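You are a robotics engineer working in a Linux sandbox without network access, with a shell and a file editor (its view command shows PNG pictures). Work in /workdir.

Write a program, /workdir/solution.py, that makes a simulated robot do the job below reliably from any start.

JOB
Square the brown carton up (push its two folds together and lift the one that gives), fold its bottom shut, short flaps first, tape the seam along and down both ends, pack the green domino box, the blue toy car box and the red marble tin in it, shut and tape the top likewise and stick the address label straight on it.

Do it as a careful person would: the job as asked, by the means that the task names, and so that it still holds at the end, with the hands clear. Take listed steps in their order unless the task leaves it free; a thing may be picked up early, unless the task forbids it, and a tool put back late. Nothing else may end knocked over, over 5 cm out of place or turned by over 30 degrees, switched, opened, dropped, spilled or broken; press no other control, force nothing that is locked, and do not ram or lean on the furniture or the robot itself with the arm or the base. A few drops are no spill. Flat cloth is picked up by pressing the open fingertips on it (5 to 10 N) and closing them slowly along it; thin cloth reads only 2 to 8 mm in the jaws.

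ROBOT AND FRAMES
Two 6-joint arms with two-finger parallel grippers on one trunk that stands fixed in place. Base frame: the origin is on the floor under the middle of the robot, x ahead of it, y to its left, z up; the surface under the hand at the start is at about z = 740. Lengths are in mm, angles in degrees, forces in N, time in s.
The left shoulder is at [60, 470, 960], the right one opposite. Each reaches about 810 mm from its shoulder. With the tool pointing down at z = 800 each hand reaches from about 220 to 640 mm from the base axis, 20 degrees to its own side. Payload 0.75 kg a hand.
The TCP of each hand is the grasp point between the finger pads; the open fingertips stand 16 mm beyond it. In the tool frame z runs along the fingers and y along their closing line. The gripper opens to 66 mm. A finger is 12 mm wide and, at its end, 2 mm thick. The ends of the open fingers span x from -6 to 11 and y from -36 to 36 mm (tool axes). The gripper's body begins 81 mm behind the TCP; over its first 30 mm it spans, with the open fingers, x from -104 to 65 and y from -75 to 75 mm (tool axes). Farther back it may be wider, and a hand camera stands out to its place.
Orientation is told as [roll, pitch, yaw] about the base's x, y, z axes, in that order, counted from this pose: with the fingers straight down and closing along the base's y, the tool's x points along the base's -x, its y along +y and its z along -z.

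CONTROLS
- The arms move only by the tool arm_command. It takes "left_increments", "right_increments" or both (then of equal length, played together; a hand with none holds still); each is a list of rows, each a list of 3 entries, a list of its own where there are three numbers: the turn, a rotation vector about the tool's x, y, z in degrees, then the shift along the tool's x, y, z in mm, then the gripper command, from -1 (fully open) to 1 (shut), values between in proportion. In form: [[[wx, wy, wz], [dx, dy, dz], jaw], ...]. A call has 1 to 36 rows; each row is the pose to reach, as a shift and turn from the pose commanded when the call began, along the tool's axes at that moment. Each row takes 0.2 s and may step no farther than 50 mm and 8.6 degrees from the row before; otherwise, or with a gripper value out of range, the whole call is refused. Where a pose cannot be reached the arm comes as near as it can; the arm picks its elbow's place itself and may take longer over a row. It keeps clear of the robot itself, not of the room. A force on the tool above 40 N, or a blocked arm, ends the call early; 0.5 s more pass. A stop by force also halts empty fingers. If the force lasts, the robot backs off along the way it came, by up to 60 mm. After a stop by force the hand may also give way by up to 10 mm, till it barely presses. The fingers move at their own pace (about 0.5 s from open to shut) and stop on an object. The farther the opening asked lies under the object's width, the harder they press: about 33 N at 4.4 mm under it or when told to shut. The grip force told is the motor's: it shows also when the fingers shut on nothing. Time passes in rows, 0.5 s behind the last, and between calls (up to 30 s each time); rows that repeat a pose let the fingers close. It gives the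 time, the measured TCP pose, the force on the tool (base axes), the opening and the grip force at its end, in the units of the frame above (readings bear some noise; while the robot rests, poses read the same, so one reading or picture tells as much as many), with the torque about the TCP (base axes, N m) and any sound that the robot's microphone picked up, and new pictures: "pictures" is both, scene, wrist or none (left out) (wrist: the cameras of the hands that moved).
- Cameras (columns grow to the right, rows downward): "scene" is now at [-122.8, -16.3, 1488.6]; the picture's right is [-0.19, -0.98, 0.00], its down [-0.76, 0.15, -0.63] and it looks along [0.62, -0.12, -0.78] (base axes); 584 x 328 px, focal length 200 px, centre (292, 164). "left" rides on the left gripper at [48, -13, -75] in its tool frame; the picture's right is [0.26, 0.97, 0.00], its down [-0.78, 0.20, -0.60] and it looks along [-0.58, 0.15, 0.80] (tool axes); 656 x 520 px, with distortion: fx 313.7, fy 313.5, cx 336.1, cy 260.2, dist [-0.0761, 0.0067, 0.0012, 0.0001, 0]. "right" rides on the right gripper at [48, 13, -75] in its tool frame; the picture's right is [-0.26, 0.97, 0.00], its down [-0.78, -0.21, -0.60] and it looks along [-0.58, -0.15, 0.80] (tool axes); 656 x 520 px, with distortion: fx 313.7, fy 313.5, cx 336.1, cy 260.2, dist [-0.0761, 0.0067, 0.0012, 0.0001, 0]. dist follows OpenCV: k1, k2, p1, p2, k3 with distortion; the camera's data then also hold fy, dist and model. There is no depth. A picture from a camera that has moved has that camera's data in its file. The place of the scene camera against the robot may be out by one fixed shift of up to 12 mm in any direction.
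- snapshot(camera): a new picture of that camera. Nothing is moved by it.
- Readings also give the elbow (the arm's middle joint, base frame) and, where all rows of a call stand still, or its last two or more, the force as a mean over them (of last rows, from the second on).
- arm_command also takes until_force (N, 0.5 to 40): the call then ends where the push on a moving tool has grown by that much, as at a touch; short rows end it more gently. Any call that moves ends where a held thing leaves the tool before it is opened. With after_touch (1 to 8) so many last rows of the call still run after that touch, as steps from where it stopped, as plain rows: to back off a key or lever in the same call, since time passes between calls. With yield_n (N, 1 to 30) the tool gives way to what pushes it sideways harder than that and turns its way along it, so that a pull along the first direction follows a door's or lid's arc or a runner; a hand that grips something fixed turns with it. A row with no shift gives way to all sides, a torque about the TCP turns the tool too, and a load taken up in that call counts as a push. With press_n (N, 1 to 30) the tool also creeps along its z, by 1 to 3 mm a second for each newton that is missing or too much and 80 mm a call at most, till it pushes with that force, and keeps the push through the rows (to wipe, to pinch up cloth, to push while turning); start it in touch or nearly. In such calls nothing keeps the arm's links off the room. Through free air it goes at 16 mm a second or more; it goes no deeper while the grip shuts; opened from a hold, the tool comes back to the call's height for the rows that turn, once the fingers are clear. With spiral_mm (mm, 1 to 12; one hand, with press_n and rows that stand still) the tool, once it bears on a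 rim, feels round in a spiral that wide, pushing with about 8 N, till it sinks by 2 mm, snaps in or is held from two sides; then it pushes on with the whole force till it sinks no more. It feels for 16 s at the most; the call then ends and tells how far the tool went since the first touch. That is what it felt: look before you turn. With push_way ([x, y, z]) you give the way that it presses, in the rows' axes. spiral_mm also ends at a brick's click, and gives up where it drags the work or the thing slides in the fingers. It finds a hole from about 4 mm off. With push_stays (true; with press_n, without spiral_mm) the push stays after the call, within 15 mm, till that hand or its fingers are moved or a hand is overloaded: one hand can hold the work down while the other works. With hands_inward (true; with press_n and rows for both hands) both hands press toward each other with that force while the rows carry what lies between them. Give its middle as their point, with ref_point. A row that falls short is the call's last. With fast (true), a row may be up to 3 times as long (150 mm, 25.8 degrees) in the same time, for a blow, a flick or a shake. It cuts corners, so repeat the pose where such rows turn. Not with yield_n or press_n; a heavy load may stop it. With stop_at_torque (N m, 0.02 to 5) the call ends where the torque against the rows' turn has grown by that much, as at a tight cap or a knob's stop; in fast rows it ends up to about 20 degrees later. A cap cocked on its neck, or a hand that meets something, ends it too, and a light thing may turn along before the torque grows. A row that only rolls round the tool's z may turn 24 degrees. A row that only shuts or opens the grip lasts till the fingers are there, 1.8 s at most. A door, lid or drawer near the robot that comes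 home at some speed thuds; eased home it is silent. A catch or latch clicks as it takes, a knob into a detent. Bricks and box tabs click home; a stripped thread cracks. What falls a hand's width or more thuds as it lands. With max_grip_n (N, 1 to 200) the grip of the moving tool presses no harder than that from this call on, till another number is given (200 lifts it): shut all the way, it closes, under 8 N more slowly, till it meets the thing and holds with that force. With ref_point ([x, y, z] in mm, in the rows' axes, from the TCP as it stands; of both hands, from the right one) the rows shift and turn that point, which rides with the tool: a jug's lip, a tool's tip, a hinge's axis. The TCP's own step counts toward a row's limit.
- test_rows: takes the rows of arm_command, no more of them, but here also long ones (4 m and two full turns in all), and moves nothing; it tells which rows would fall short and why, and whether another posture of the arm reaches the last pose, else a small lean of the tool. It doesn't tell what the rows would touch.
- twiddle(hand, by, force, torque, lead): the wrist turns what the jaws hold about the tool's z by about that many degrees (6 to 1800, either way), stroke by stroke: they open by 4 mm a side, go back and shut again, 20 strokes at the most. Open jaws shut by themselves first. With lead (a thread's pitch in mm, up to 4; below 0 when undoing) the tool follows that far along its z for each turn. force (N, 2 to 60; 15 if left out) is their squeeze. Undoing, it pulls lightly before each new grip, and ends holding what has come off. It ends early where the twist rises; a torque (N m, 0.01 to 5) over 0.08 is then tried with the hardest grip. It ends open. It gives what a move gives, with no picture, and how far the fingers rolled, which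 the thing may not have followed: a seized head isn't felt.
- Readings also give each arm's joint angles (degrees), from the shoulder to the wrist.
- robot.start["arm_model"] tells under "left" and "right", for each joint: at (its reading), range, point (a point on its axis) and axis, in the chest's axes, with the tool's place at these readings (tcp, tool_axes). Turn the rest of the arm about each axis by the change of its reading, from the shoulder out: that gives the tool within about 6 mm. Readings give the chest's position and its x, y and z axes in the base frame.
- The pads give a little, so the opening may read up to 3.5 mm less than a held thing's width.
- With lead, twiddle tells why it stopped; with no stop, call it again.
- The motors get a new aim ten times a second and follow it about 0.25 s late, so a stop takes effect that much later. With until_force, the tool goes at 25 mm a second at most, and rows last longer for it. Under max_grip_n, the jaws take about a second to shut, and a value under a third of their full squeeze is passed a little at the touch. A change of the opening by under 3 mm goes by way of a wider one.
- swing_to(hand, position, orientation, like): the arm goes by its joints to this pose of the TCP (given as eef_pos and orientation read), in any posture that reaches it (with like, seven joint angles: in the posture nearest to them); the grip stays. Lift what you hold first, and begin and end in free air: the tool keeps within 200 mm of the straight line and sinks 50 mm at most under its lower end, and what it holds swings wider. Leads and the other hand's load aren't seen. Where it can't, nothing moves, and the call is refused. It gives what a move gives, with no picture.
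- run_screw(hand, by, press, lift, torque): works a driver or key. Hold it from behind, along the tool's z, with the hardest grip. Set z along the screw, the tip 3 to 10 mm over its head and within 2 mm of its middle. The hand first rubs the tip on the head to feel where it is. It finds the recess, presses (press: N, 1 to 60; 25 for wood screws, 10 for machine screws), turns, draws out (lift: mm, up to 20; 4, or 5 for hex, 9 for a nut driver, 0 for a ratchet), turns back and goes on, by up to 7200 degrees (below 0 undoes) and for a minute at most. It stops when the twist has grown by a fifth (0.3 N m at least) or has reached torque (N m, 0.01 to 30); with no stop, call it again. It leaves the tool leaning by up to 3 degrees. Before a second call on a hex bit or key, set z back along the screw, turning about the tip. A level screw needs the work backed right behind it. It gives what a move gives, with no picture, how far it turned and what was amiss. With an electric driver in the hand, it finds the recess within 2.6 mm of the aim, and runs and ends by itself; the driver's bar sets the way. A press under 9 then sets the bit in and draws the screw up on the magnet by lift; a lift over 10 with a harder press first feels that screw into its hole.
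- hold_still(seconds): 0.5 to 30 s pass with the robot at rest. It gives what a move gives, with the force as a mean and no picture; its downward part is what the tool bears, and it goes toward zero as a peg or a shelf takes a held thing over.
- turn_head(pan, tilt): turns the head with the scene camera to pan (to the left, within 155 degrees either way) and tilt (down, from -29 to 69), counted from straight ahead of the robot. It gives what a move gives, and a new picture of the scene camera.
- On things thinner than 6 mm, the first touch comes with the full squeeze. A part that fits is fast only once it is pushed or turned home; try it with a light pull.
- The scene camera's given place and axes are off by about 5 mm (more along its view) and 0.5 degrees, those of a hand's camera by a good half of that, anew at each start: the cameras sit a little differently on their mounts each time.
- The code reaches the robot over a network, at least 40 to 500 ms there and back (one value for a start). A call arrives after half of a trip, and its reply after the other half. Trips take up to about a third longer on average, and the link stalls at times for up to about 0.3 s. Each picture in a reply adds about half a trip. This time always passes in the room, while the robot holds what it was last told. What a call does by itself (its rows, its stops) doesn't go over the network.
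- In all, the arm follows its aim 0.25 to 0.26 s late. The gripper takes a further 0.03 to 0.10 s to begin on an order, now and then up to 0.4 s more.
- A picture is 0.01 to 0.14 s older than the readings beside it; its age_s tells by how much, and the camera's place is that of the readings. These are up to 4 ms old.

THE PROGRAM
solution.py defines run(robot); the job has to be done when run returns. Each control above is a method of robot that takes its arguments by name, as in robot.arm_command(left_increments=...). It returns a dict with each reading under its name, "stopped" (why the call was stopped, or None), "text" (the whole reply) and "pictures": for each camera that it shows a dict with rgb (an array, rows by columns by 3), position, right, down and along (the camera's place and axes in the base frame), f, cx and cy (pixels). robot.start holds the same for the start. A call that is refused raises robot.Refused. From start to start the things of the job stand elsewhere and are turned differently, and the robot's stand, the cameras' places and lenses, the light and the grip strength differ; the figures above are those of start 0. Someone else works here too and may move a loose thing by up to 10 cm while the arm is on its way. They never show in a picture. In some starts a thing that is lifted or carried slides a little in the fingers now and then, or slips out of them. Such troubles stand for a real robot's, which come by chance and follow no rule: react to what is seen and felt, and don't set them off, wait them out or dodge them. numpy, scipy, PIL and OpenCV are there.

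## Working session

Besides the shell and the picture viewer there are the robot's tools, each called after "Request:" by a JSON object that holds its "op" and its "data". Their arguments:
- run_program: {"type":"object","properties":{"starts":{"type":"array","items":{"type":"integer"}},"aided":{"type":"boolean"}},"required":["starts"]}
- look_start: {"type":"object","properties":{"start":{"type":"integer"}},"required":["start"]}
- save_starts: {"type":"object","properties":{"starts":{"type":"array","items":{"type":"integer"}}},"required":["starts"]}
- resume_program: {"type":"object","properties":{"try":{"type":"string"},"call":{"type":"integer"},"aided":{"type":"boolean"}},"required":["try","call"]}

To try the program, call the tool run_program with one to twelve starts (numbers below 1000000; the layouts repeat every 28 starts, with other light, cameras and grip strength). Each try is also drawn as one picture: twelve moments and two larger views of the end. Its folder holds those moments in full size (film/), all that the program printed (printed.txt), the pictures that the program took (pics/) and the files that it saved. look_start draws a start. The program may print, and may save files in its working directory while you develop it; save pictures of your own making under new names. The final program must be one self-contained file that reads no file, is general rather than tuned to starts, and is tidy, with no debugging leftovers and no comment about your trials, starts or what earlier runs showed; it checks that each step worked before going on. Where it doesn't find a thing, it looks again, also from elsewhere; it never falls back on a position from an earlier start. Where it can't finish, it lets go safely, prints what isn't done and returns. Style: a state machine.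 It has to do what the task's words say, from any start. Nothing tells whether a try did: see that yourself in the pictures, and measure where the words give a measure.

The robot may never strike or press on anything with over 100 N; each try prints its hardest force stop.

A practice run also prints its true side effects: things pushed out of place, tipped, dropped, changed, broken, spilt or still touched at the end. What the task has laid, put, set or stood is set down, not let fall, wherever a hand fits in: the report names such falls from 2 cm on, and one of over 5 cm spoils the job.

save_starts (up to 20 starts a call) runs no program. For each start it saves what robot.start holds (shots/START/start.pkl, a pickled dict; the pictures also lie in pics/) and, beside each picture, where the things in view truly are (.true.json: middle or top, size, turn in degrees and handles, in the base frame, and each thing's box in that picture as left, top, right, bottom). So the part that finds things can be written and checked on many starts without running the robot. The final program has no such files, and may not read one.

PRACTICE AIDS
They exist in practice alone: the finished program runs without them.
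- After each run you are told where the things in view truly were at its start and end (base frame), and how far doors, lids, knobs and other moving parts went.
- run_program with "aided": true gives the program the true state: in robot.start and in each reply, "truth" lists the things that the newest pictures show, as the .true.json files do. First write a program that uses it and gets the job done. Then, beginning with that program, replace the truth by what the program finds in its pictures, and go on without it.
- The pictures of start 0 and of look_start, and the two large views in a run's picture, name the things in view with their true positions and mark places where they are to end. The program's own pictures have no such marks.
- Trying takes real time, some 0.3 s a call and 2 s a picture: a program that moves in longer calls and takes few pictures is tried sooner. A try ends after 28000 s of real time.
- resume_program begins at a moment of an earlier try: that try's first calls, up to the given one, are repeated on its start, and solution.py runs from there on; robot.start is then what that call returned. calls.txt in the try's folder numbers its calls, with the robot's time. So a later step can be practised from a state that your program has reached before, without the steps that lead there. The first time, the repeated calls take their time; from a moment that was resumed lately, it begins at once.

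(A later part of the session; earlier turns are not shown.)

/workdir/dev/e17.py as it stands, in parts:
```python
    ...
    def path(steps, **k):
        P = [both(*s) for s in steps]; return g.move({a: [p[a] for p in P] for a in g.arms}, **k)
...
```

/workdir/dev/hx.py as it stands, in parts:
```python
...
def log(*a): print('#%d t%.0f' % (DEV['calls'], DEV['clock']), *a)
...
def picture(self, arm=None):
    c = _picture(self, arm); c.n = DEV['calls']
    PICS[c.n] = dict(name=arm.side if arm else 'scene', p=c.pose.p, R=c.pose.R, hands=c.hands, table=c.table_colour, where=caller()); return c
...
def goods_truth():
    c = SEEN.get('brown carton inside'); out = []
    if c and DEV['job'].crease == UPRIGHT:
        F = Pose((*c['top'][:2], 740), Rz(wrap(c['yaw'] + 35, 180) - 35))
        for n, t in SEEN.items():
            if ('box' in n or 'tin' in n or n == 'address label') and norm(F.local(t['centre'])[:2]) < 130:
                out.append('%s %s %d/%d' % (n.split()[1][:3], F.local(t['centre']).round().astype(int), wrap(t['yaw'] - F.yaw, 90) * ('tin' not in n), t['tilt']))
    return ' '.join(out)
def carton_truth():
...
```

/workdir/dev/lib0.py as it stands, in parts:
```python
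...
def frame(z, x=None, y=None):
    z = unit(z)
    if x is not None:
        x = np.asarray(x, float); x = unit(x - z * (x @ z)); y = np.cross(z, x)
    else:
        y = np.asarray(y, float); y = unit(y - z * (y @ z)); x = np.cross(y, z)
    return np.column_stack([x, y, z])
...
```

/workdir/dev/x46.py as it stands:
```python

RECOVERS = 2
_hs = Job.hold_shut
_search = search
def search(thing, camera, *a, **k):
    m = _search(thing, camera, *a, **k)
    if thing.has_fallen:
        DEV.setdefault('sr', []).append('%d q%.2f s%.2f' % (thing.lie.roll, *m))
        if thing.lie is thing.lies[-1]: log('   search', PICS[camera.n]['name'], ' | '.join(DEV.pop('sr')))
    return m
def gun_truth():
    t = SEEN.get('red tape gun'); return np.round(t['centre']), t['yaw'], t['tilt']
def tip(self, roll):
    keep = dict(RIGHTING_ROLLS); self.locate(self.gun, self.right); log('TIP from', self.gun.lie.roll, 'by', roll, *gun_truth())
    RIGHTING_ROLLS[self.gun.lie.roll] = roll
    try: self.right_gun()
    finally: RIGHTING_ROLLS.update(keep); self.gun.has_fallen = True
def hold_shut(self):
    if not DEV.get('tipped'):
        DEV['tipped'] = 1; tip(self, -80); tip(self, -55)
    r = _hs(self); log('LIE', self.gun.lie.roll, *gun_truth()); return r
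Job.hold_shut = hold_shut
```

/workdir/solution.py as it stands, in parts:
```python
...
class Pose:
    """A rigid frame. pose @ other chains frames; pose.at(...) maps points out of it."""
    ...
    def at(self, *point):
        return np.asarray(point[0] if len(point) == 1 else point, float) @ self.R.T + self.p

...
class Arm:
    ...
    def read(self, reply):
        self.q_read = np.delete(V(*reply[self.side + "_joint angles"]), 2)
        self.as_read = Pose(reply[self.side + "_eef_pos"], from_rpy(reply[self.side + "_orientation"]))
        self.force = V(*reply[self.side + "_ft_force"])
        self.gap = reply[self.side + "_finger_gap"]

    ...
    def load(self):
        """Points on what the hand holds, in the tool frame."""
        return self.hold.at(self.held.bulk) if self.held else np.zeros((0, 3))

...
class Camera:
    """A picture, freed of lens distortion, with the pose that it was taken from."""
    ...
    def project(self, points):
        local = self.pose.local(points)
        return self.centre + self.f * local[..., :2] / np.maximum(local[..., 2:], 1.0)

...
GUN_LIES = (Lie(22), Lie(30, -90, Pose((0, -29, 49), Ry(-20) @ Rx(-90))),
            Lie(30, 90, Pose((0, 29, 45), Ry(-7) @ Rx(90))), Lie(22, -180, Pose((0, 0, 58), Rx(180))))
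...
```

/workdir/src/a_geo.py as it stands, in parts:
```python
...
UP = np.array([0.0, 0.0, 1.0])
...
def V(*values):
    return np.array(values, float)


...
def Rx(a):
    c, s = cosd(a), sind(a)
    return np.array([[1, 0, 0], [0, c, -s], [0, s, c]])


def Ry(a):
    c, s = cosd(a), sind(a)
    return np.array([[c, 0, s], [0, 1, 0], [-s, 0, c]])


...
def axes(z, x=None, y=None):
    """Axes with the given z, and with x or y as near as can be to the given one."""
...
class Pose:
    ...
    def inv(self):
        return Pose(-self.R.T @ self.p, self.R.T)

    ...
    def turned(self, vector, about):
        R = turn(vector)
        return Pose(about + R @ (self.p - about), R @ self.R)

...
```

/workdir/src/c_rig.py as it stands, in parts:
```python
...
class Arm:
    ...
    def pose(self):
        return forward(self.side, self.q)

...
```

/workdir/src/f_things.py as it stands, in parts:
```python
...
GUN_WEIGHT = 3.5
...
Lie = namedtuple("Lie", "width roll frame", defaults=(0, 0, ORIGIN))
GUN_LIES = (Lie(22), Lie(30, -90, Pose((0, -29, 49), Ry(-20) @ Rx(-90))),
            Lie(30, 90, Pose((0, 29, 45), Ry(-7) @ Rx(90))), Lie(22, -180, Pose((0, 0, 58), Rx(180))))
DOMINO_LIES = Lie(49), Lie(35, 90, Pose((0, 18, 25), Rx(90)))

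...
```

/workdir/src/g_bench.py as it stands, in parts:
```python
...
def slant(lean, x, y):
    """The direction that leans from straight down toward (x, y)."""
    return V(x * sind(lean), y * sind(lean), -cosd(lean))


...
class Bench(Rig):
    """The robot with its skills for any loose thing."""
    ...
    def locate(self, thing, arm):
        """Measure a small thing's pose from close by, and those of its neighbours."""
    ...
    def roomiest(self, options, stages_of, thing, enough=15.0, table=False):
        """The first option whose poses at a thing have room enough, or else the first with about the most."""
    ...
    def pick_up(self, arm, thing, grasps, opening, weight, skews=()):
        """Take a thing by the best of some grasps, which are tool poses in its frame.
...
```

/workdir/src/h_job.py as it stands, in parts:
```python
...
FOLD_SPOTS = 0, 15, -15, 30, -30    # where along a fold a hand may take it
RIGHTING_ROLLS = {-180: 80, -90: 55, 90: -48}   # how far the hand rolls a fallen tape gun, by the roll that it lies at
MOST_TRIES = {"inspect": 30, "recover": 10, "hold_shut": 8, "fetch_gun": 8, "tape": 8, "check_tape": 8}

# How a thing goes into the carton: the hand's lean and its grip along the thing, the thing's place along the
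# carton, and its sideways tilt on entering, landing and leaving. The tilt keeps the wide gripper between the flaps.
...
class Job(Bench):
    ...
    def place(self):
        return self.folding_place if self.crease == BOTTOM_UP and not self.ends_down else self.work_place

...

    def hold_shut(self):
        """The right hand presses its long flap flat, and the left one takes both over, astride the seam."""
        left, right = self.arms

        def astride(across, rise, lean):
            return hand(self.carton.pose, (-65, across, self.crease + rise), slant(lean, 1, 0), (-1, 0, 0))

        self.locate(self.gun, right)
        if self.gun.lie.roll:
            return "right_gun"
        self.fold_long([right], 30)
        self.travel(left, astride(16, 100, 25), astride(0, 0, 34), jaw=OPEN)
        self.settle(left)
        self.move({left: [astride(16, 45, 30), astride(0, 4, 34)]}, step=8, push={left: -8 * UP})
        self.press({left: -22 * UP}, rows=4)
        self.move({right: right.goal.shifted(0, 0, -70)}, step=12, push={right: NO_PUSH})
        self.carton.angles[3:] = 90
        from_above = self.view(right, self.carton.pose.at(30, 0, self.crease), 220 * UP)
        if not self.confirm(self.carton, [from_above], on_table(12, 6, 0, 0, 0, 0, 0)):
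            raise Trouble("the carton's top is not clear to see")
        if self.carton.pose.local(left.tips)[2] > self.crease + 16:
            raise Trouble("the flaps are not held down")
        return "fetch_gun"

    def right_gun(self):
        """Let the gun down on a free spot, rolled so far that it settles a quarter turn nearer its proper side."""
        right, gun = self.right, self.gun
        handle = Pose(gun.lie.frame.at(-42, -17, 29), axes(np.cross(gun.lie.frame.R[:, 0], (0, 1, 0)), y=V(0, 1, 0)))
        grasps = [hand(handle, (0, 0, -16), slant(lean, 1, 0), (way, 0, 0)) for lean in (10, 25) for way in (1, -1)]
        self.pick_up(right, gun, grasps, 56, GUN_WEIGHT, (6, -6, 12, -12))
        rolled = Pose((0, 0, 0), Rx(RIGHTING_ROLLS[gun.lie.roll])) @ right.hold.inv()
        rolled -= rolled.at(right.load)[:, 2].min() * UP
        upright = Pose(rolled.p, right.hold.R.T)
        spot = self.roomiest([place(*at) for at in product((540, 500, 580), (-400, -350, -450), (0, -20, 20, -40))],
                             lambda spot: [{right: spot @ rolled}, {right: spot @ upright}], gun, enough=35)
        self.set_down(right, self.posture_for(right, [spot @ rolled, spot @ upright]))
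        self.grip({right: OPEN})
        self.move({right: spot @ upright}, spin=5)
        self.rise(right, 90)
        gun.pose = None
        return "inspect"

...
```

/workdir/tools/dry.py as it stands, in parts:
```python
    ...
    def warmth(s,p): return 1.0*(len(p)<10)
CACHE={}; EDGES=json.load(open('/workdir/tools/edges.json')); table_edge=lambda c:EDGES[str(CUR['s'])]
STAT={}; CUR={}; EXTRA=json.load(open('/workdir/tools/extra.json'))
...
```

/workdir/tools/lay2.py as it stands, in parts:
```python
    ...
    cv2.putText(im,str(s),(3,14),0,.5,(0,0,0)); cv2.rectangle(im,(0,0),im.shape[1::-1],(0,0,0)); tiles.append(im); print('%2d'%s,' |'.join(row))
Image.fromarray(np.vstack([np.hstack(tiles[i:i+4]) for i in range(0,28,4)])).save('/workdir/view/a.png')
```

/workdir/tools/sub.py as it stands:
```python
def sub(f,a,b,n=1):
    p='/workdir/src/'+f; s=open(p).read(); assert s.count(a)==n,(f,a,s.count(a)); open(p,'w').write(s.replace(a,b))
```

```bash
cd /workdir && cat > tools/gl <<'E'
#!/bin/bash
r=$1; shift; for s in "$@"; do echo "--- $s"; sed -n "/${FROM:-TIP}/,\$p" /workdir/runs/${r}_start$s/printed.txt | sed 's/\(== [a-z_]*\) .*/\1/; s/  */ /g' | cut -c1-150 | grep -v "^ *$" | grep -v "carton q\|marble tin q"; done
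E
chmod +x tools/gl; tools/gl 096 0 8 10 24
```

```text
--- 0
#157 t327 TIP from 0 by -80 [ 549. -453. 769.] -7.0 0
#157 t327 == right_gun
#159 t328 confirm tape gun q0.81 s0.86 d [ 0 -1 0] [0 0 0] err [0 7 0]
#164 t339 has_moved tape gun q0.91 s1.00 d [-2 -1 0] [0 0 0] err [2 7 0]
#179 t376 search scene 0 q0.00 s0.00 | -90 q0.00 s0.00 | 90 q0.43 s1.00 | -180 q0.00 s0.00
#181 t380 search left 0 q0.00 s0.00 | -90 q0.00 s0.00 | 90 q0.00 s0.00 | -180 q0.00 s0.00
#184 t386 search right 0 q0.31 s0.86 | -90 q0.71 s1.00 | 90 q0.59 s1.00 | -180 q0.25 s0.71
#186 t389 search right 0 q0.19 s1.00 | -90 q0.86 s1.00 | 90 q0.53 s1.00 | -180 q0.19 s1.00
#186 t389 confirm tape gun q0.86 s1.00 d [0 0 0] [0 0 0] err [ 0 6 20]
#186 t389 TIP from -90 by -55 [ 489. -384. 789.] -16.0 90
#186 t389 == right_gun
#188 t393 search right 0 q0.17 s1.00 | -90 q0.86 s1.00 | 90 q0.53 s0.99 | -180 q0.19 s1.00
#188 t393 confirm tape gun q0.86 s1.00 d [0 0 0] [0 0 0] err [ 0 6 20]
#192 t408 has_moved tape gun q0.74 s1.00 d [1 1 0] [0 0 1] err [-1 5 20]
#193 t413 ! right_gun:1885 pick_up>glide stopped in row 24 (right hand): the force on the tool passed its limit at 40 N (the readings are from after t
hold_shut: stopped in row 24 (right hand): the force on the tool passed its limit at 40 N (the readings are from after the stop); the commanded pose i
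#193 t413 == recover
#203 t430 == hold_shut
#205 t433 search right 0 q0.20 s1.00 | -90 q0.83 s1.00 | 90 q0.66 s1.00 | -180 q0.22 s0.95
#205 t433 confirm tape gun q0.83 s1.00 d [0 0 0] [0 0 0] err [-1 5 20]
#205 t433 LIE -90 [ 501. -382. 789.] -15.0 90
#205 t433 == right_gun
#207 t437 search right 0 q0.18 s1.00 | -90 q0.84 s1.00 | 90 q0.53 s1.00 | -180 q0.20 s0.93
#207 t437 confirm tape gun q0.84 s1.00 d [0 0 0] [0 0 0] err [ 0 5 20]
#213 t453 has_moved tape gun q0.76 s1.00 d [2 1 0] [0 0 0] err [-2 4 20]
#214 t459 ! right_gun:1885 pick_up>glide stopped in row 24 (right hand): the force on the tool passed its limit at 40 N (the readings are from after t
right_gun: stopped in row 24 (right hand): the force on the tool passed its limit at 40 N (the readings are from after the stop); the commanded pose i
#214 t459 == recover
#224 t477 == hold_shut
#226 t480 search right 0 q0.31 s1.00 | -90 q0.85 s1.00 | 90 q0.53 s1.00 | -180 q0.23 s1.00
#226 t480 confirm tape gun q0.85 s1.00 d [0 0 0] [0 0 0] err [ 0 5 20]
#226 t480 LIE -90 [ 515. -378. 789.] -14.0 90
#226 t480 == right_gun
#228 t484 search right 0 q0.16 s0.99 | -90 q0.86 s0.99 | 90 q0.53 s0.99 | -180 q0.20 s1.00
#228 t484 confirm tape gun q0.86 s0.99 d [0 0 0] [0 0 0] err [-1 6 20]
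#234 t502 has_moved tape gun q0.77 s1.00 d [1 1 0] [0 0 0] err [-2 5 20]
#235 t508 ! right_gun:1885 pick_up>glide stopped in row 24 (right hand): the force on the tool passed its limit at 40 N (the readings are from after t
right_gun: stopped in row 24 (right hand): the force on the tool passed its limit at 40 N (the readings are from after the stop); the commanded pose i
#235 t508 == recover
#235 t508 end
--- 8
#179 t392 TIP from 0 by -80 [ 419. -516. 769.] 10.0 0
#179 t392 == right_gun
#181 t394 confirm tape gun q0.84 s0.98 d [-1 0 0] [0 0 0] err [-1 2 0]
#185 t405 has_moved tape gun q0.92 s1.00 d [-1 0 0] [0 0 0] err [0 2 0]
#200 t449 search scene 0 q0.00 s0.00 | -90 q0.85 s1.00 | 90 q0.56 s1.00 | -180 q0.00 s0.00
#202 t452 search right 0 q0.26 s0.97 | -90 q0.78 s0.97 | 90 q0.50 s0.96 | -180 q0.34 s1.00
#202 t452 confirm tape gun q0.78 s0.97 d [0 0 0] [0 0 0] err [-1 -1 20]
#202 t452 TIP from -90 by -55 [ 526. -440. 789.] -37.0 90
#202 t452 == right_gun
#204 t455 search right 0 q0.26 s0.99 | -90 q0.78 s0.98 | 90 q0.50 s0.98 | -180 q0.20 s0.99
#204 t455 confirm tape gun q0.78 s0.98 d [0 0 0] [0 0 0] err [-1 -1 20]
#208 t470 has_moved tape gun q0.80 s0.99 d [1 0 0] [0 0 0] err [-3 -1 20]
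#209 t476 ! right_gun:1885 pick_up>glide stopped in row 24 (right hand): the force on the tool passed its limit at 40 N (the readings are from after t
hold_shut: stopped in row 24 (right hand): the force on the tool passed its limit at 40 N (the readings are from after the stop); the commanded pose i
#209 t476 == recover
#219 t492 == hold_shut
#221 t495 search right 0 q0.36 s0.88 | -90 q0.77 s0.98 | 90 q0.61 s0.96 | -180 q0.32 s1.00
#221 t495 confirm tape gun q0.77 s0.97 d [0 0 0] [0 0 0] err [-2 -1 20]
#221 t495 LIE -90 [ 539. -439. 789.] -37.0 90
#221 t495 == right_gun
#223 t499 search right 0 q0.20 s0.96 | -90 q0.78 s0.97 | 90 q0.48 s0.96 | -180 q0.35 s1.00
#223 t499 confirm tape gun q0.78 s0.97 d [0 0 0] [0 0 0] err [-1 -1 20]
#227 t514 has_moved tape gun q0.82 s0.99 d [1 0 0] [0 0 0] err [-2 -1 20]
#231 t525 search right 0 q0.13 s1.00 | -90 q0.76 s0.86 | 90 q0.47 s0.99 | -180 q0.19 s1.00
#231 t525 confirm tape gun q0.76 s0.86 d [0 0 0] [0 0 0] err [-1 0 20]
#234 t536 has_moved tape gun q0.74 s0.95 d [ 5 -2 0] [0 0 0] err [-6 2 20]
#238 t548 search right 0 q0.30 s1.00 | -90 q0.82 s0.96 | 90 q0.61 s0.94 | -180 q0.32 s1.00
#238 t548 confirm tape gun q0.82 s0.96 d [0 0 0] [0 0 0] err [-2 0 20]
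#242 t562 has_moved tape gun q0.86 s1.00 d [1 1 0] [0 0 0] err [-3 -1 20]
#246 t575 search right 0 q0.17 s0.91 | -90 q0.77 s0.94 | 90 q0.50 s0.95 | -180 q0.27 s0.93
#246 t575 confirm tape gun q0.77 s0.94 d [0 0 0] [0 0 0] err [-1 -1 20]
#250 t588 has_moved tape gun q0.82 s0.99 d [13 -2 0] [0 0 0] err [-14 2 20]
#253 t595 search right 0 q0.19 s0.99 | -90 q0.76 s0.88 | 90 q0.58 s1.00 | -180 q0.22 s0.73
#253 t595 confirm tape gun q0.76 s0.87 d [0 0 0] [0 0 0] err [-2 -1 20]
#256 t605 has_moved tape gun q0.83 s1.00 d [10 -3 0] [0 0 0] err [-13 2 20]
#259 t612 search right 0 q0.20 s0.97 | -90 q0.75 s0.87 | 90 q0.60 s0.99 | -180 q0.26 s0.72
#259 t612 confirm tape gun q0.75 s0.87 d [0 0 0] [0 0 0] err [-2 0 20]
#262 t622 has_moved tape gun q0.82 s0.99 d [11 -2 0] [0 0 0] err [-12 2 20]
right_gun: the tape gun could not be picked up
#263 t624 == recover
#270 t638 == hold_shut
#272 t642 search right 0 q0.21 s0.97 | -90 q0.77 s0.98 | 90 q0.45 s0.97 | -180 q0.32 s1.00
#272 t642 confirm tape gun q0.77 s0.98 d [0 0 0] [0 0 0] err [ 0 0 20]
#272 t642 LIE -90 [ 560. -446. 789.] -29.0 90
#272 t642 == right_gun
#274 t646 search right 0 q0.31 s1.00 | -90 q0.81 s0.96 | 90 q0.48 s0.95 | -180 q0.33 s1.00
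#274 t646 confirm tape gun q0.81 s0.96 d [0 0 0] [0 0 0] err [-1 -1 20]
#278 t662 has_moved tape gun q0.83 s1.00 d [ 0 -1 0] [0 0 0] err [-2 0 20]
#282 t673 search right 0 q0.20 s0.74 | -90 q0.76 s0.87 | 90 q0.53 s1.00 | -180 q0.15 s0.99
#282 t673 confirm tape gun q0.76 s0.87 d [0 0 0] [0 0 0] err [-1 0 20]
#285 t684 has_moved tape gun q0.76 s0.95 d [ 3 -3 0] [0 0 1] err [-3 3 20]
#289 t697 search right 0 q0.25 s0.90 | -90 q0.79 s0.96 | 90 q0.60 s0.98 | -180 q0.24 s1.00
#289 t697 confirm tape gun q0.79 s0.96 d [0 0 0] [0 0 0] err [-3 -1 20]
#293 t712 has_moved tape gun q0.89 s1.00 d [0 0 0] [0 0 0] err [-3 -1 20]
#297 t723 search right 0 q0.19 s0.73 | -90 q0.77 s0.86 | 90 q0.54 s1.00 | -180 q0.23 s1.00
#297 t723 confirm tape gun q0.77 s0.86 d [0 0 0] [0 0 0] err [ 0 0 20]
#301 t737 has_moved tape gun q0.83 s0.99 d [10 -2 0] [0 0 0] err [-10 3 20]
#304 t744 search right 0 q0.28 s0.94 | -90 q0.73 s0.72 | 90 q0.64 s0.90 | -180 q0.39 s0.86
#304 t744 confirm tape gun q0.73 s0.72 d [0 0 0] [0 0 0] err [-2 0 20]
#307 t754 has_moved tape gun q0.81 s0.99 d [ 9 -3 0] [0 0 0] err [-11 2 20]
#310 t761 search right 0 q0.28 s0.95 | -90 q0.74 s0.72 | 90 q0.65 s0.89 | -180 q0.40 s0.86
#310 t761 confirm tape gun q0.74 s0.72 d [0 0 0] [0 0 0] err [-2 0 20]
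#313 t774 has_moved tape gun q0.83 s1.00 d [ 6 -2 0] [0 0 0] err [-8 2 20]
right_gun: the tape gun could not be picked up
#314 t776 == recover
#314 t776 end
--- 10
#151 t364 TIP from 0 by -80 [ 634. -414. 769.] 16.0 0
#151 t364 == right_gun
#153 t366 confirm tape gun q0.85 s0.91 d [0 0 0] [0 0 0] err [-1 -1 0]
#157 t380 has_moved tape gun q0.92 s1.00 d [-2 -1 0] [0 0 0] err [1 0 0]
#173 t431 search scene 0 q0.00 s0.00 | -90 q0.70 s0.98 | 90 q0.55 s1.00 | -180 q0.00 s0.00
#175 t434 search right 0 q0.34 s0.76 | -90 q0.76 s0.99 | 90 q0.50 s0.98 | -180 q0.32 s1.00
#175 t434 confirm tape gun q0.76 s0.99 d [0 0 0] [0 0 0] err [ 1 -1 20]
#175 t434 TIP from -90 by -55 [ 528. -441. 789.] -38.0 90
#175 t434 == right_gun
#177 t438 search right 0 q0.21 s0.97 | -90 q0.75 s0.97 | 90 q0.46 s0.96 | -180 q0.32 s0.99
#177 t438 confirm tape gun q0.75 s0.97 d [0 0 0] [0 0 0] err [ 1 -1 20]
#181 t453 has_moved tape gun q0.75 s1.00 d [1 0 0] [0 0 0] err [ 0 -1 20]
#182 t459 ! right_gun:1885 pick_up>glide stopped in row 24 (right hand): the force on the tool passed its limit at 40 N (the readings are from after t
hold_shut: stopped in row 24 (right hand): the force on the tool passed its limit at 40 N (the readings are from after the stop); the commanded pose i
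#182 t459 == recover
#192 t477 == hold_shut
#194 t482 search right 0 q0.28 s0.86 | -90 q0.75 s0.98 | 90 q0.60 s0.97 | -180 q0.19 s0.90
#194 t482 confirm tape gun q0.75 s0.98 d [0 0 0] [0 0 0] err [ 1 -1 20]
#194 t482 LIE -90 [ 540. -440. 789.] -37.0 90
#194 t482 == right_gun
#196 t485 search right 0 q0.25 s0.91 | -90 q0.75 s0.98 | 90 q0.49 s0.97 | -180 q0.20 s0.87
#196 t485 confirm tape gun q0.75 s0.98 d [0 0 0] [0 0 0] err [ 1 -1 20]
#200 t499 has_moved tape gun q0.77 s1.00 d [1 1 0] [0 0 0] err [ 0 -1 20]
#201 t505 ! right_gun:1885 pick_up>glide stopped in row 23 (right hand): the force on the tool passed its limit at 40 N (the readings are from after t
right_gun: stopped in row 23 (right hand): the force on the tool passed its limit at 40 N (the readings are from after the stop); the commanded pose i
#201 t505 == recover
#211 t524 == hold_shut
#213 t529 search right 0 q0.28 s0.83 | -90 q0.75 s0.98 | 90 q0.51 s0.96 | -180 q0.35 s1.00
#213 t529 confirm tape gun q0.75 s0.97 d [0 0 0] [0 0 0] err [ 1 -1 20]
#213 t529 LIE -90 [ 543. -442. 789.] -36.0 90
#213 t529 == right_gun
#215 t532 search right 0 q0.26 s0.98 | -90 q0.76 s0.98 | 90 q0.49 s0.98 | -180 q0.34 s1.00
#215 t532 confirm tape gun q0.76 s0.98 d [0 0 0] [0 0 0] err [ 1 -1 20]
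#219 t548 has_moved tape gun q0.76 s1.00 d [1 0 0] [0 0 0] err [ 0 -1 20]
#223 t560 search right 0 q0.23 s0.71 | -90 q0.71 s0.90 | 90 q0.40 s1.00 | -180 q0.24 s0.96
#223 t560 confirm tape gun q0.71 s0.90 d [0 0 0] [0 0 0] err [ 2 -2 20]
#226 t572 has_moved tape gun q0.72 s0.97 d [ 4 -4 0] [0 0 0] err [-2 2 20]
#227 t578 ! right_gun:1885 pick_up>glide stopped in row 24 (right hand): the force on the tool passed its limit at 40 N (the readings are from after t
right_gun: stopped in row 24 (right hand): the force on the tool passed its limit at 40 N (the readings are from after the stop); the commanded pose i
#227 t578 == recover
#227 t578 end
--- 24
#162 t339 TIP from 0 by -80 [ 509. -516. 769.] -8.0 0
#162 t339 == right_gun
#164 t341 confirm tape gun q0.83 s0.97 d [0 0 0] [0 0 0] err [-3 -1 0]
#168 t346 has_moved tape gun q0.94 s0.82 d [-3 0 0] [0 0 0] err [ 0 -1 0]
#183 t380 search scene 0 q0.00 s0.00 | -90 q0.70 s1.00 | 90 q0.59 s1.00 | -180 q0.00 s0.00
#185 t382 search right 0 q0.22 s0.93 | -90 q0.76 s0.98 | 90 q0.49 s0.97 | -180 q0.32 s1.00
#185 t382 confirm tape gun q0.76 s0.98 d [0 0 0] [0 0 0] err [-1 -3 20]
#185 t382 TIP from -90 by -55 [ 514. -415. 789.] -44.0 90
#185 t382 == right_gun
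#187 t386 search right 0 q0.22 s0.96 | -90 q0.76 s0.99 | 90 q0.49 s0.99 | -180 q0.26 s1.00
#187 t386 confirm tape gun q0.76 s0.99 d [0 0 0] [0 0 0] err [-1 -3 20]
#191 t400 has_moved tape gun q0.80 s0.99 d [ 0 -1 0] [0 0 0] err [-2 -2 20]
#195 t411 search right 0 q0.17 s0.97 | -90 q0.76 s0.93 | 90 q0.42 s1.00 | -180 q0.25 s1.00
#195 t411 confirm tape gun q0.76 s0.93 d [0 0 0] [0 0 0] err [-1 -3 20]
#198 t421 has_moved tape gun q0.79 s0.99 d [ 3 -1 0] [0 0 0] err [-4 -2 20]
#199 t427 ! right_gun:1885 pick_up>glide stopped in row 24 (right hand): the force on the tool passed its limit at 40 N (the readings are from after t
hold_shut: stopped in row 24 (right hand): the force on the tool passed its limit at 40 N (the readings are from after the stop); the commanded pose i
#199 t427 == recover
#209 t440 == hold_shut
#211 t443 search right 0 q0.38 s0.86 | -90 q0.77 s0.97 | 90 q0.62 s0.96 | -180 q0.35 s1.00
#211 t443 confirm tape gun q0.77 s0.97 d [0 0 0] [0 0 0] err [-2 -3 20]
#211 t443 LIE -90 [ 527. -419. 789.] -39.0 90
#211 t443 == right_gun
#213 t447 search right 0 q0.35 s0.85 | -90 q0.77 s0.98 | 90 q0.47 s0.97 | -180 q0.34 s1.00
#213 t447 confirm tape gun q0.77 s0.98 d [0 0 0] [0 0 0] err [-2 -4 20]
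#217 t460 has_moved tape gun q0.85 s0.99 d [ 0 -2 0] [0 0 0] err [-2 -2 20]
#221 t471 search right 0 q0.08 s1.00 | -90 q0.77 s0.87 | 90 q0.46 s1.00 | -180 q0.22 s1.00
#221 t471 confirm tape gun q0.78 s0.87 d [0 0 0] [0 0 0] err [-1 -3 20]
#224 t482 has_moved tape gun q0.76 s0.98 d [ 2 -2 0] [0 0 0] err [-3 -1 20]
#228 t494 search right 0 q0.32 s1.00 | -90 q0.81 s0.96 | 90 q0.61 s0.94 | -180 q0.33 s1.00
#228 t494 confirm tape gun q0.81 s0.96 d [0 0 0] [0 0 0] err [-3 -3 20]
#232 t510 has_moved tape gun q0.87 s1.00 d [0 0 0] [0 0 0] err [-3 -3 20]
#236 t522 search right 0 q0.20 s0.96 | -90 q0.84 s1.00 | 90 q0.54 s1.00 | -180 q0.24 s1.00
#236 t522 confirm tape gun q0.84 s1.00 d [0 0 0] [0 0 0] err [-2 -3 20]
#240 t535 has_moved tape gun q0.82 s0.98 d [ 5 -3 0] [0 0 1] err [-7 0 20]
#243 t542 search right 0 q0.19 s0.96 | -90 q0.81 s0.97 | 90 q0.49 s0.96 | -180 q0.34 s1.00
#243 t542 confirm tape gun q0.81 s0.97 d [0 0 0] [0 0 0] err [-1 -2 20]
#246 t553 has_moved tape gun q0.82 s0.99 d [ 7 -2 0] [0 0 1] err [-8 0 20]
#247 t558 ! right_gun:1885 pick_up>glide stopped in row 24 (right hand): the force on the tool passed its limit at 40 N (the readings are from after t
right_gun: stopped in row 24 (right hand): the force on the tool passed its limit at 40 N (the readings are from after the stop); the commanded pose i
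#247 t558 == recover
#257 t574 == hold_shut
#259 t578 search right 0 q0.21 s0.95 | -90 q0.79 s0.97 | 90 q0.60 s0.94 | -180 q0.33 s1.00
#259 t578 confirm tape gun q0.79 s0.97 d [0 0 0] [0 0 0] err [-2 -2 20]
#259 t578 LIE -90 [ 551. -426. 789.] -26.0 90
#259 t578 == right_gun
#261 t581 search right 0 q0.20 s0.96 | -90 q0.82 s0.97 | 90 q0.51 s0.96 | -180 q0.32 s1.00
#261 t581 confirm tape gun q0.82 s0.97 d [0 0 0] [0 0 0] err [-3 -2 20]
#265 t596 has_moved tape gun q0.84 s1.00 d [ 0 -1 0] [0 0 0] err [-2 -1 20]
#269 t607 search right 0 q0.19 s0.73 | -90 q0.77 s0.89 | 90 q0.55 s1.00 | -180 q0.26 s0.97
#269 t607 confirm tape gun q0.77 s0.89 d [0 0 0] [0 0 0] err [-1 -3 20]
#273 t619 has_moved tape gun q0.77 s0.98 d [ 0 -3 0] [0 0 1] err [-1 0 20]
#277 t632 search right 0 q0.25 s0.59 | -90 q0.84 s0.94 | 90 q0.64 s0.97 | -180 q0.13 s0.74
#277 t632 confirm tape gun q0.84 s0.94 d [0 0 0] [0 0 0] err [-4 -2 20]
#281 t646 has_moved tape gun q0.90 s1.00 d [-1 0 0] [0 0 0] err [-3 -2 20]
#285 t658 search right 0 q0.19 s0.95 | -90 q0.80 s0.93 | 90 q0.44 s1.00 | -180 q0.20 s1.00
#285 t658 confirm tape gun q0.80 s0.93 d [0 0 0] [0 0 0] err [-1 -2 20]
#289 t671 has_moved tape gun q0.81 s1.00 d [ 9 -2 0] [0 0 0] err [-10 0 20]
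#292 t678 search right 0 q0.16 s0.93 | -90 q0.78 s0.81 | 90 q0.62 s0.98 | -180 q0.34 s0.86
#292 t678 confirm tape gun q0.78 s0.81 d [0 0 0] [0 0 0] err [-4 -2 20]
#295 t688 has_moved tape gun q0.80 s0.99 d [ 8 -1 0] [0 0 1] err [-12 -1 20]
#299 t702 search right 0 q0.32 s0.55 | -90 q0.79 s0.90 | 90 q0.60 s0.97 | -180 q0.20 s0.72
#299 t702 confirm tape gun q0.79 s0.89 d [0 0 0] [0 0 0] err [-4 -3 20]
#303 t718 has_moved tape gun q0.82 s1.00 d [-1 -1 0] [0 0 0] err [-3 -2 20]
right_gun: the tape gun could not be picked up
#305 t726 == recover
#305 t726 end
```

```bash
cd /workdir && python3 - <<'E'
import cv2,numpy as np,glob,pickle
exec(compile(open('runs/096_start24/solution.py').read(),'s','exec'))
ims=[]
for s,n in ((24,191),(0,184),(24,201),(24,205),(24,206),(24,207),(24,208),(0,186)):
    D=pickle.load(open('runs/096_start%d/dev.pk'%s,'rb'))
    if n not in D['pics']: continue
    P=D['pics'][n]; T=D['trace'][n-1]
    import json
    fs=sorted(glob.glob('runs/096_start%d/pics/*_%s.json'%(s,P['name'])),key=lambda f:int(f.split('/')[-1].split('_')[0]))
    k=[m for m in sorted(D['pics']) if D['pics'][m]['name']==P['name']].index(n)
    f=fs[k+len(fs)-len([m for m in D['pics'] if D['pics'][m]['name']==P['name']])]
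    d=json.load(open(f)); d['rgb']=cv2.imread(f[:-4]+'png')[...,::-1]
    c=Camera(d,Pose(P['p'],P['R'])); im=c.rgb[...,::-1].copy()
    g=D['trace'][n+ (5 if n>200 else 1)]['things']['tape gun']; F=Pose(g[0],g[1])@GUN_LIES[1].frame
    for x in range(-80,161,20):
        for y in range(-60,61,20):
            u=c.project(F.at(x,y,0)).astype(int); cv2.circle(im,tuple(map(int,u)),3 if x==0 or y==0 else 1,(0,255,0),-1)
    ims.append(cv2.resize(im,(656,520))); print(s,n,P['name'])
ims=(ims+ims)[:4]
cv2.imwrite('view/a.png',np.vstack([np.hstack(ims[:2]),np.hstack(ims[2:4])]))
E
```

```text
24 191 right
0 184 right
24 207 left
24 208 right
0 186 right
```

View /workdir/view/a.png

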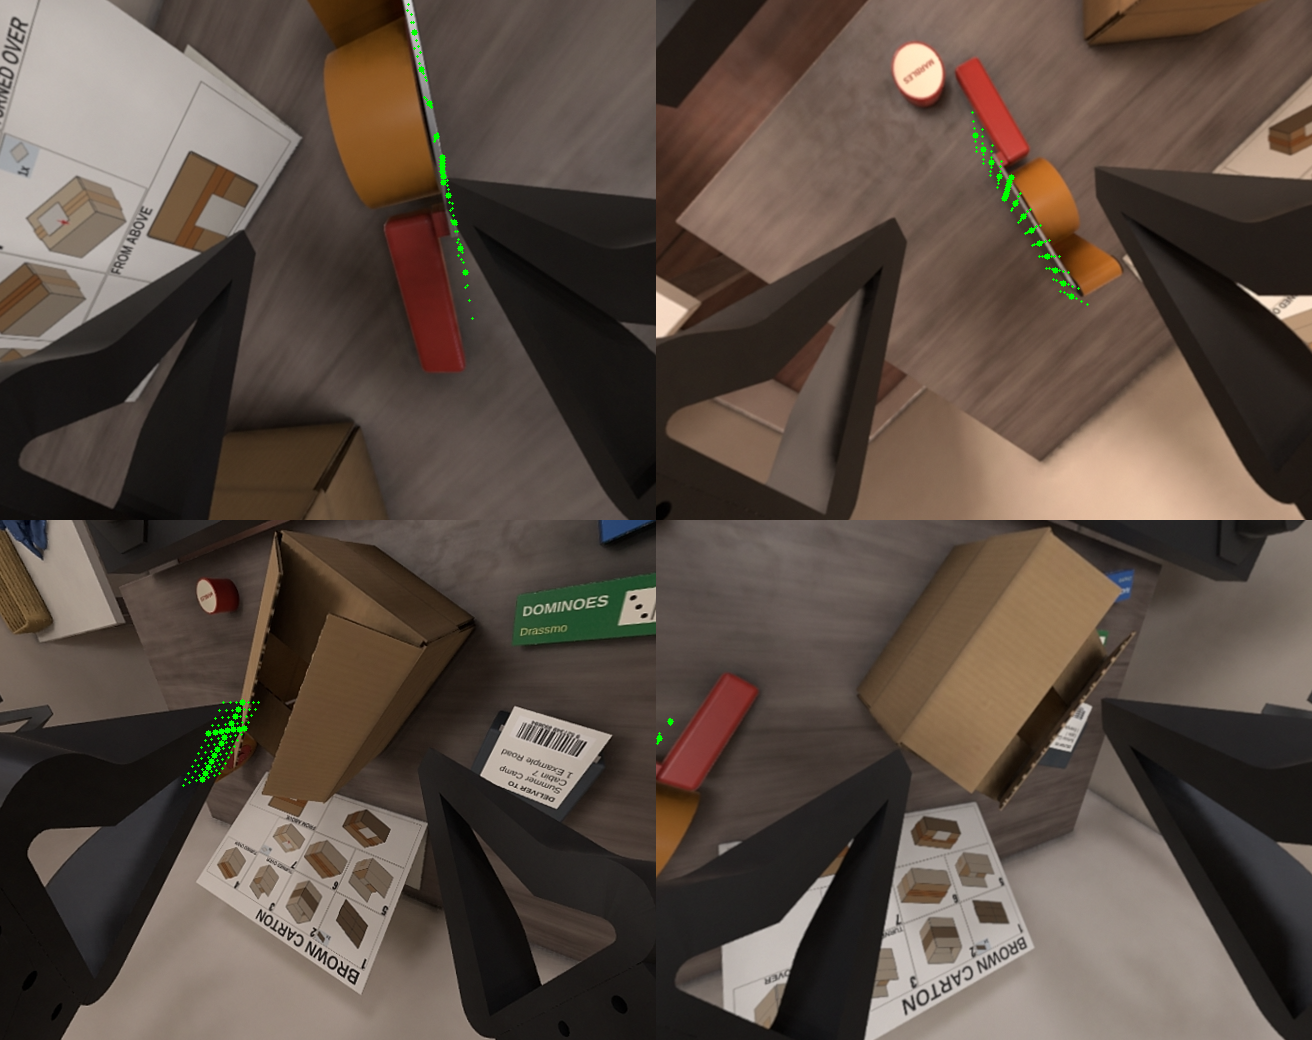

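```bash
cd /workdir && python3 - <<'E'
import sys; sys.path.insert(0,'/workdir/tools')
from sub import sub
s=open('src/h_job.py').read()
a=s.index('        handle = Pose(gun.lie.frame.at(-42'); b=s.index('        spot = self.roomiest([place(*at)')
s=s[:a]+'''        point, roll = RIGHTING[gun.lie.roll]
        grasps = [gun.lie.frame @ Pose(point, Rx(-gun.lie.roll) @ axes(slant(lean, 1, 0), x=V(way, 0, 0)))
                  for lean in (38, 20, 0) for way in (1, -1)]
        self.pick_up(right, gun, grasps, 66, GUN_WEIGHT, (6, -6, 12, -12))
        rolled = Pose((0, 0, 0), Rx(gun.lie.roll + roll)) @ (right.hold @ gun.lie.frame).inv()
        rolled -= rolled.at(right.load)[:, 2].min() * UP
        upright = rolled.turned((-roll, 0, 0), rolled.p) - V(25, 0, 0)
'''+s[b:]
open('src/h_job.py','w').write(s)
sub('h_job.py','''RIGHTING_ROLLS = {-180: 80, -90: 55, 90: -48}   # how far the hand rolls a fallen tape gun, by the roll that it lies at
''','')
sub('h_job.py','''# How a thing goes into''','''# By the roll that a fallen tape gun lies at: where the hand takes it, and how far it rolls it.
RIGHTING = {-180: ((-43, -17, 38), 78), -90: ((-37, -15, 22), 55), 90: ((-37, -17, 22), -44)}

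# How a thing goes into''')
sub('f_things.py','''GUN_LIES = (Lie(22), Lie(30, -90, Pose((0, -29, 49), Ry(-20) @ Rx(-90))),
            Lie(30, 90, Pose((0, 29, 45), Ry(-7) @ Rx(90))), Lie(22, -180, Pose((0, 0, 58), Rx(180))))
''','''GUN_LIES = [Lie(width, roll, Pose((0, 0, height), Ry(pitch) @ Rx(roll))) for width, roll, pitch, height
            in ((22, 0, 0, 0), (44, -90, -20, 49), (44, -90, 45, 87), (44, 90, -7, 45), (22, -180, 0, 58))]
''')
E
python3 - <<'E'
s=open('/workdir/dev/x46.py').read()
a=s.index('def tip(');b=s.index('def hold_shut')
s=s[:a]+'''def tip(self, roll):
    keep = dict(RIGHTING); self.locate(self.gun, self.right); log('TIP from', self.gun.lie.roll, 'by', roll, *gun_truth())
    RIGHTING[self.gun.lie.roll] = RIGHTING.get(self.gun.lie.roll, [(-38, -17, 20)])[0], roll
    try: self.right_gun()
    finally: RIGHTING.update(keep); self.gun.has_fallen = True
'''+s[b:]
s=s.replace("'%d q%.2f s%.2f' % (thing.lie.roll, *m)","'%.2f' % m[0] + '(%.1f)' % m[1] * (m[1] < .7 and m[0] > .5)").replace("' | '.join","' '.join")
s+='''_lg = Bench.let_go
def let_go(self, arm):
    self.picture(); log('   let go, gap', arm.gap, 'F', arm.force, 'model', arm.held.pose.at(arm.held.lie.frame.at(0, 0, 29)).round(), *gun_truth()); _lg(self, arm)
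Bench.let_go = let_go
'''
open('/workdir/dev/x46.py','w').write(s)
E
sed -i 's/grep -v "carton q\\|marble tin q"/grep -v "carton q\\|marble tin q\\|confirm tape gun q0.[7-9]"/' tools/gl
tools/mk stop=tape x=x46.py
```

```text
built 14:10:59
```

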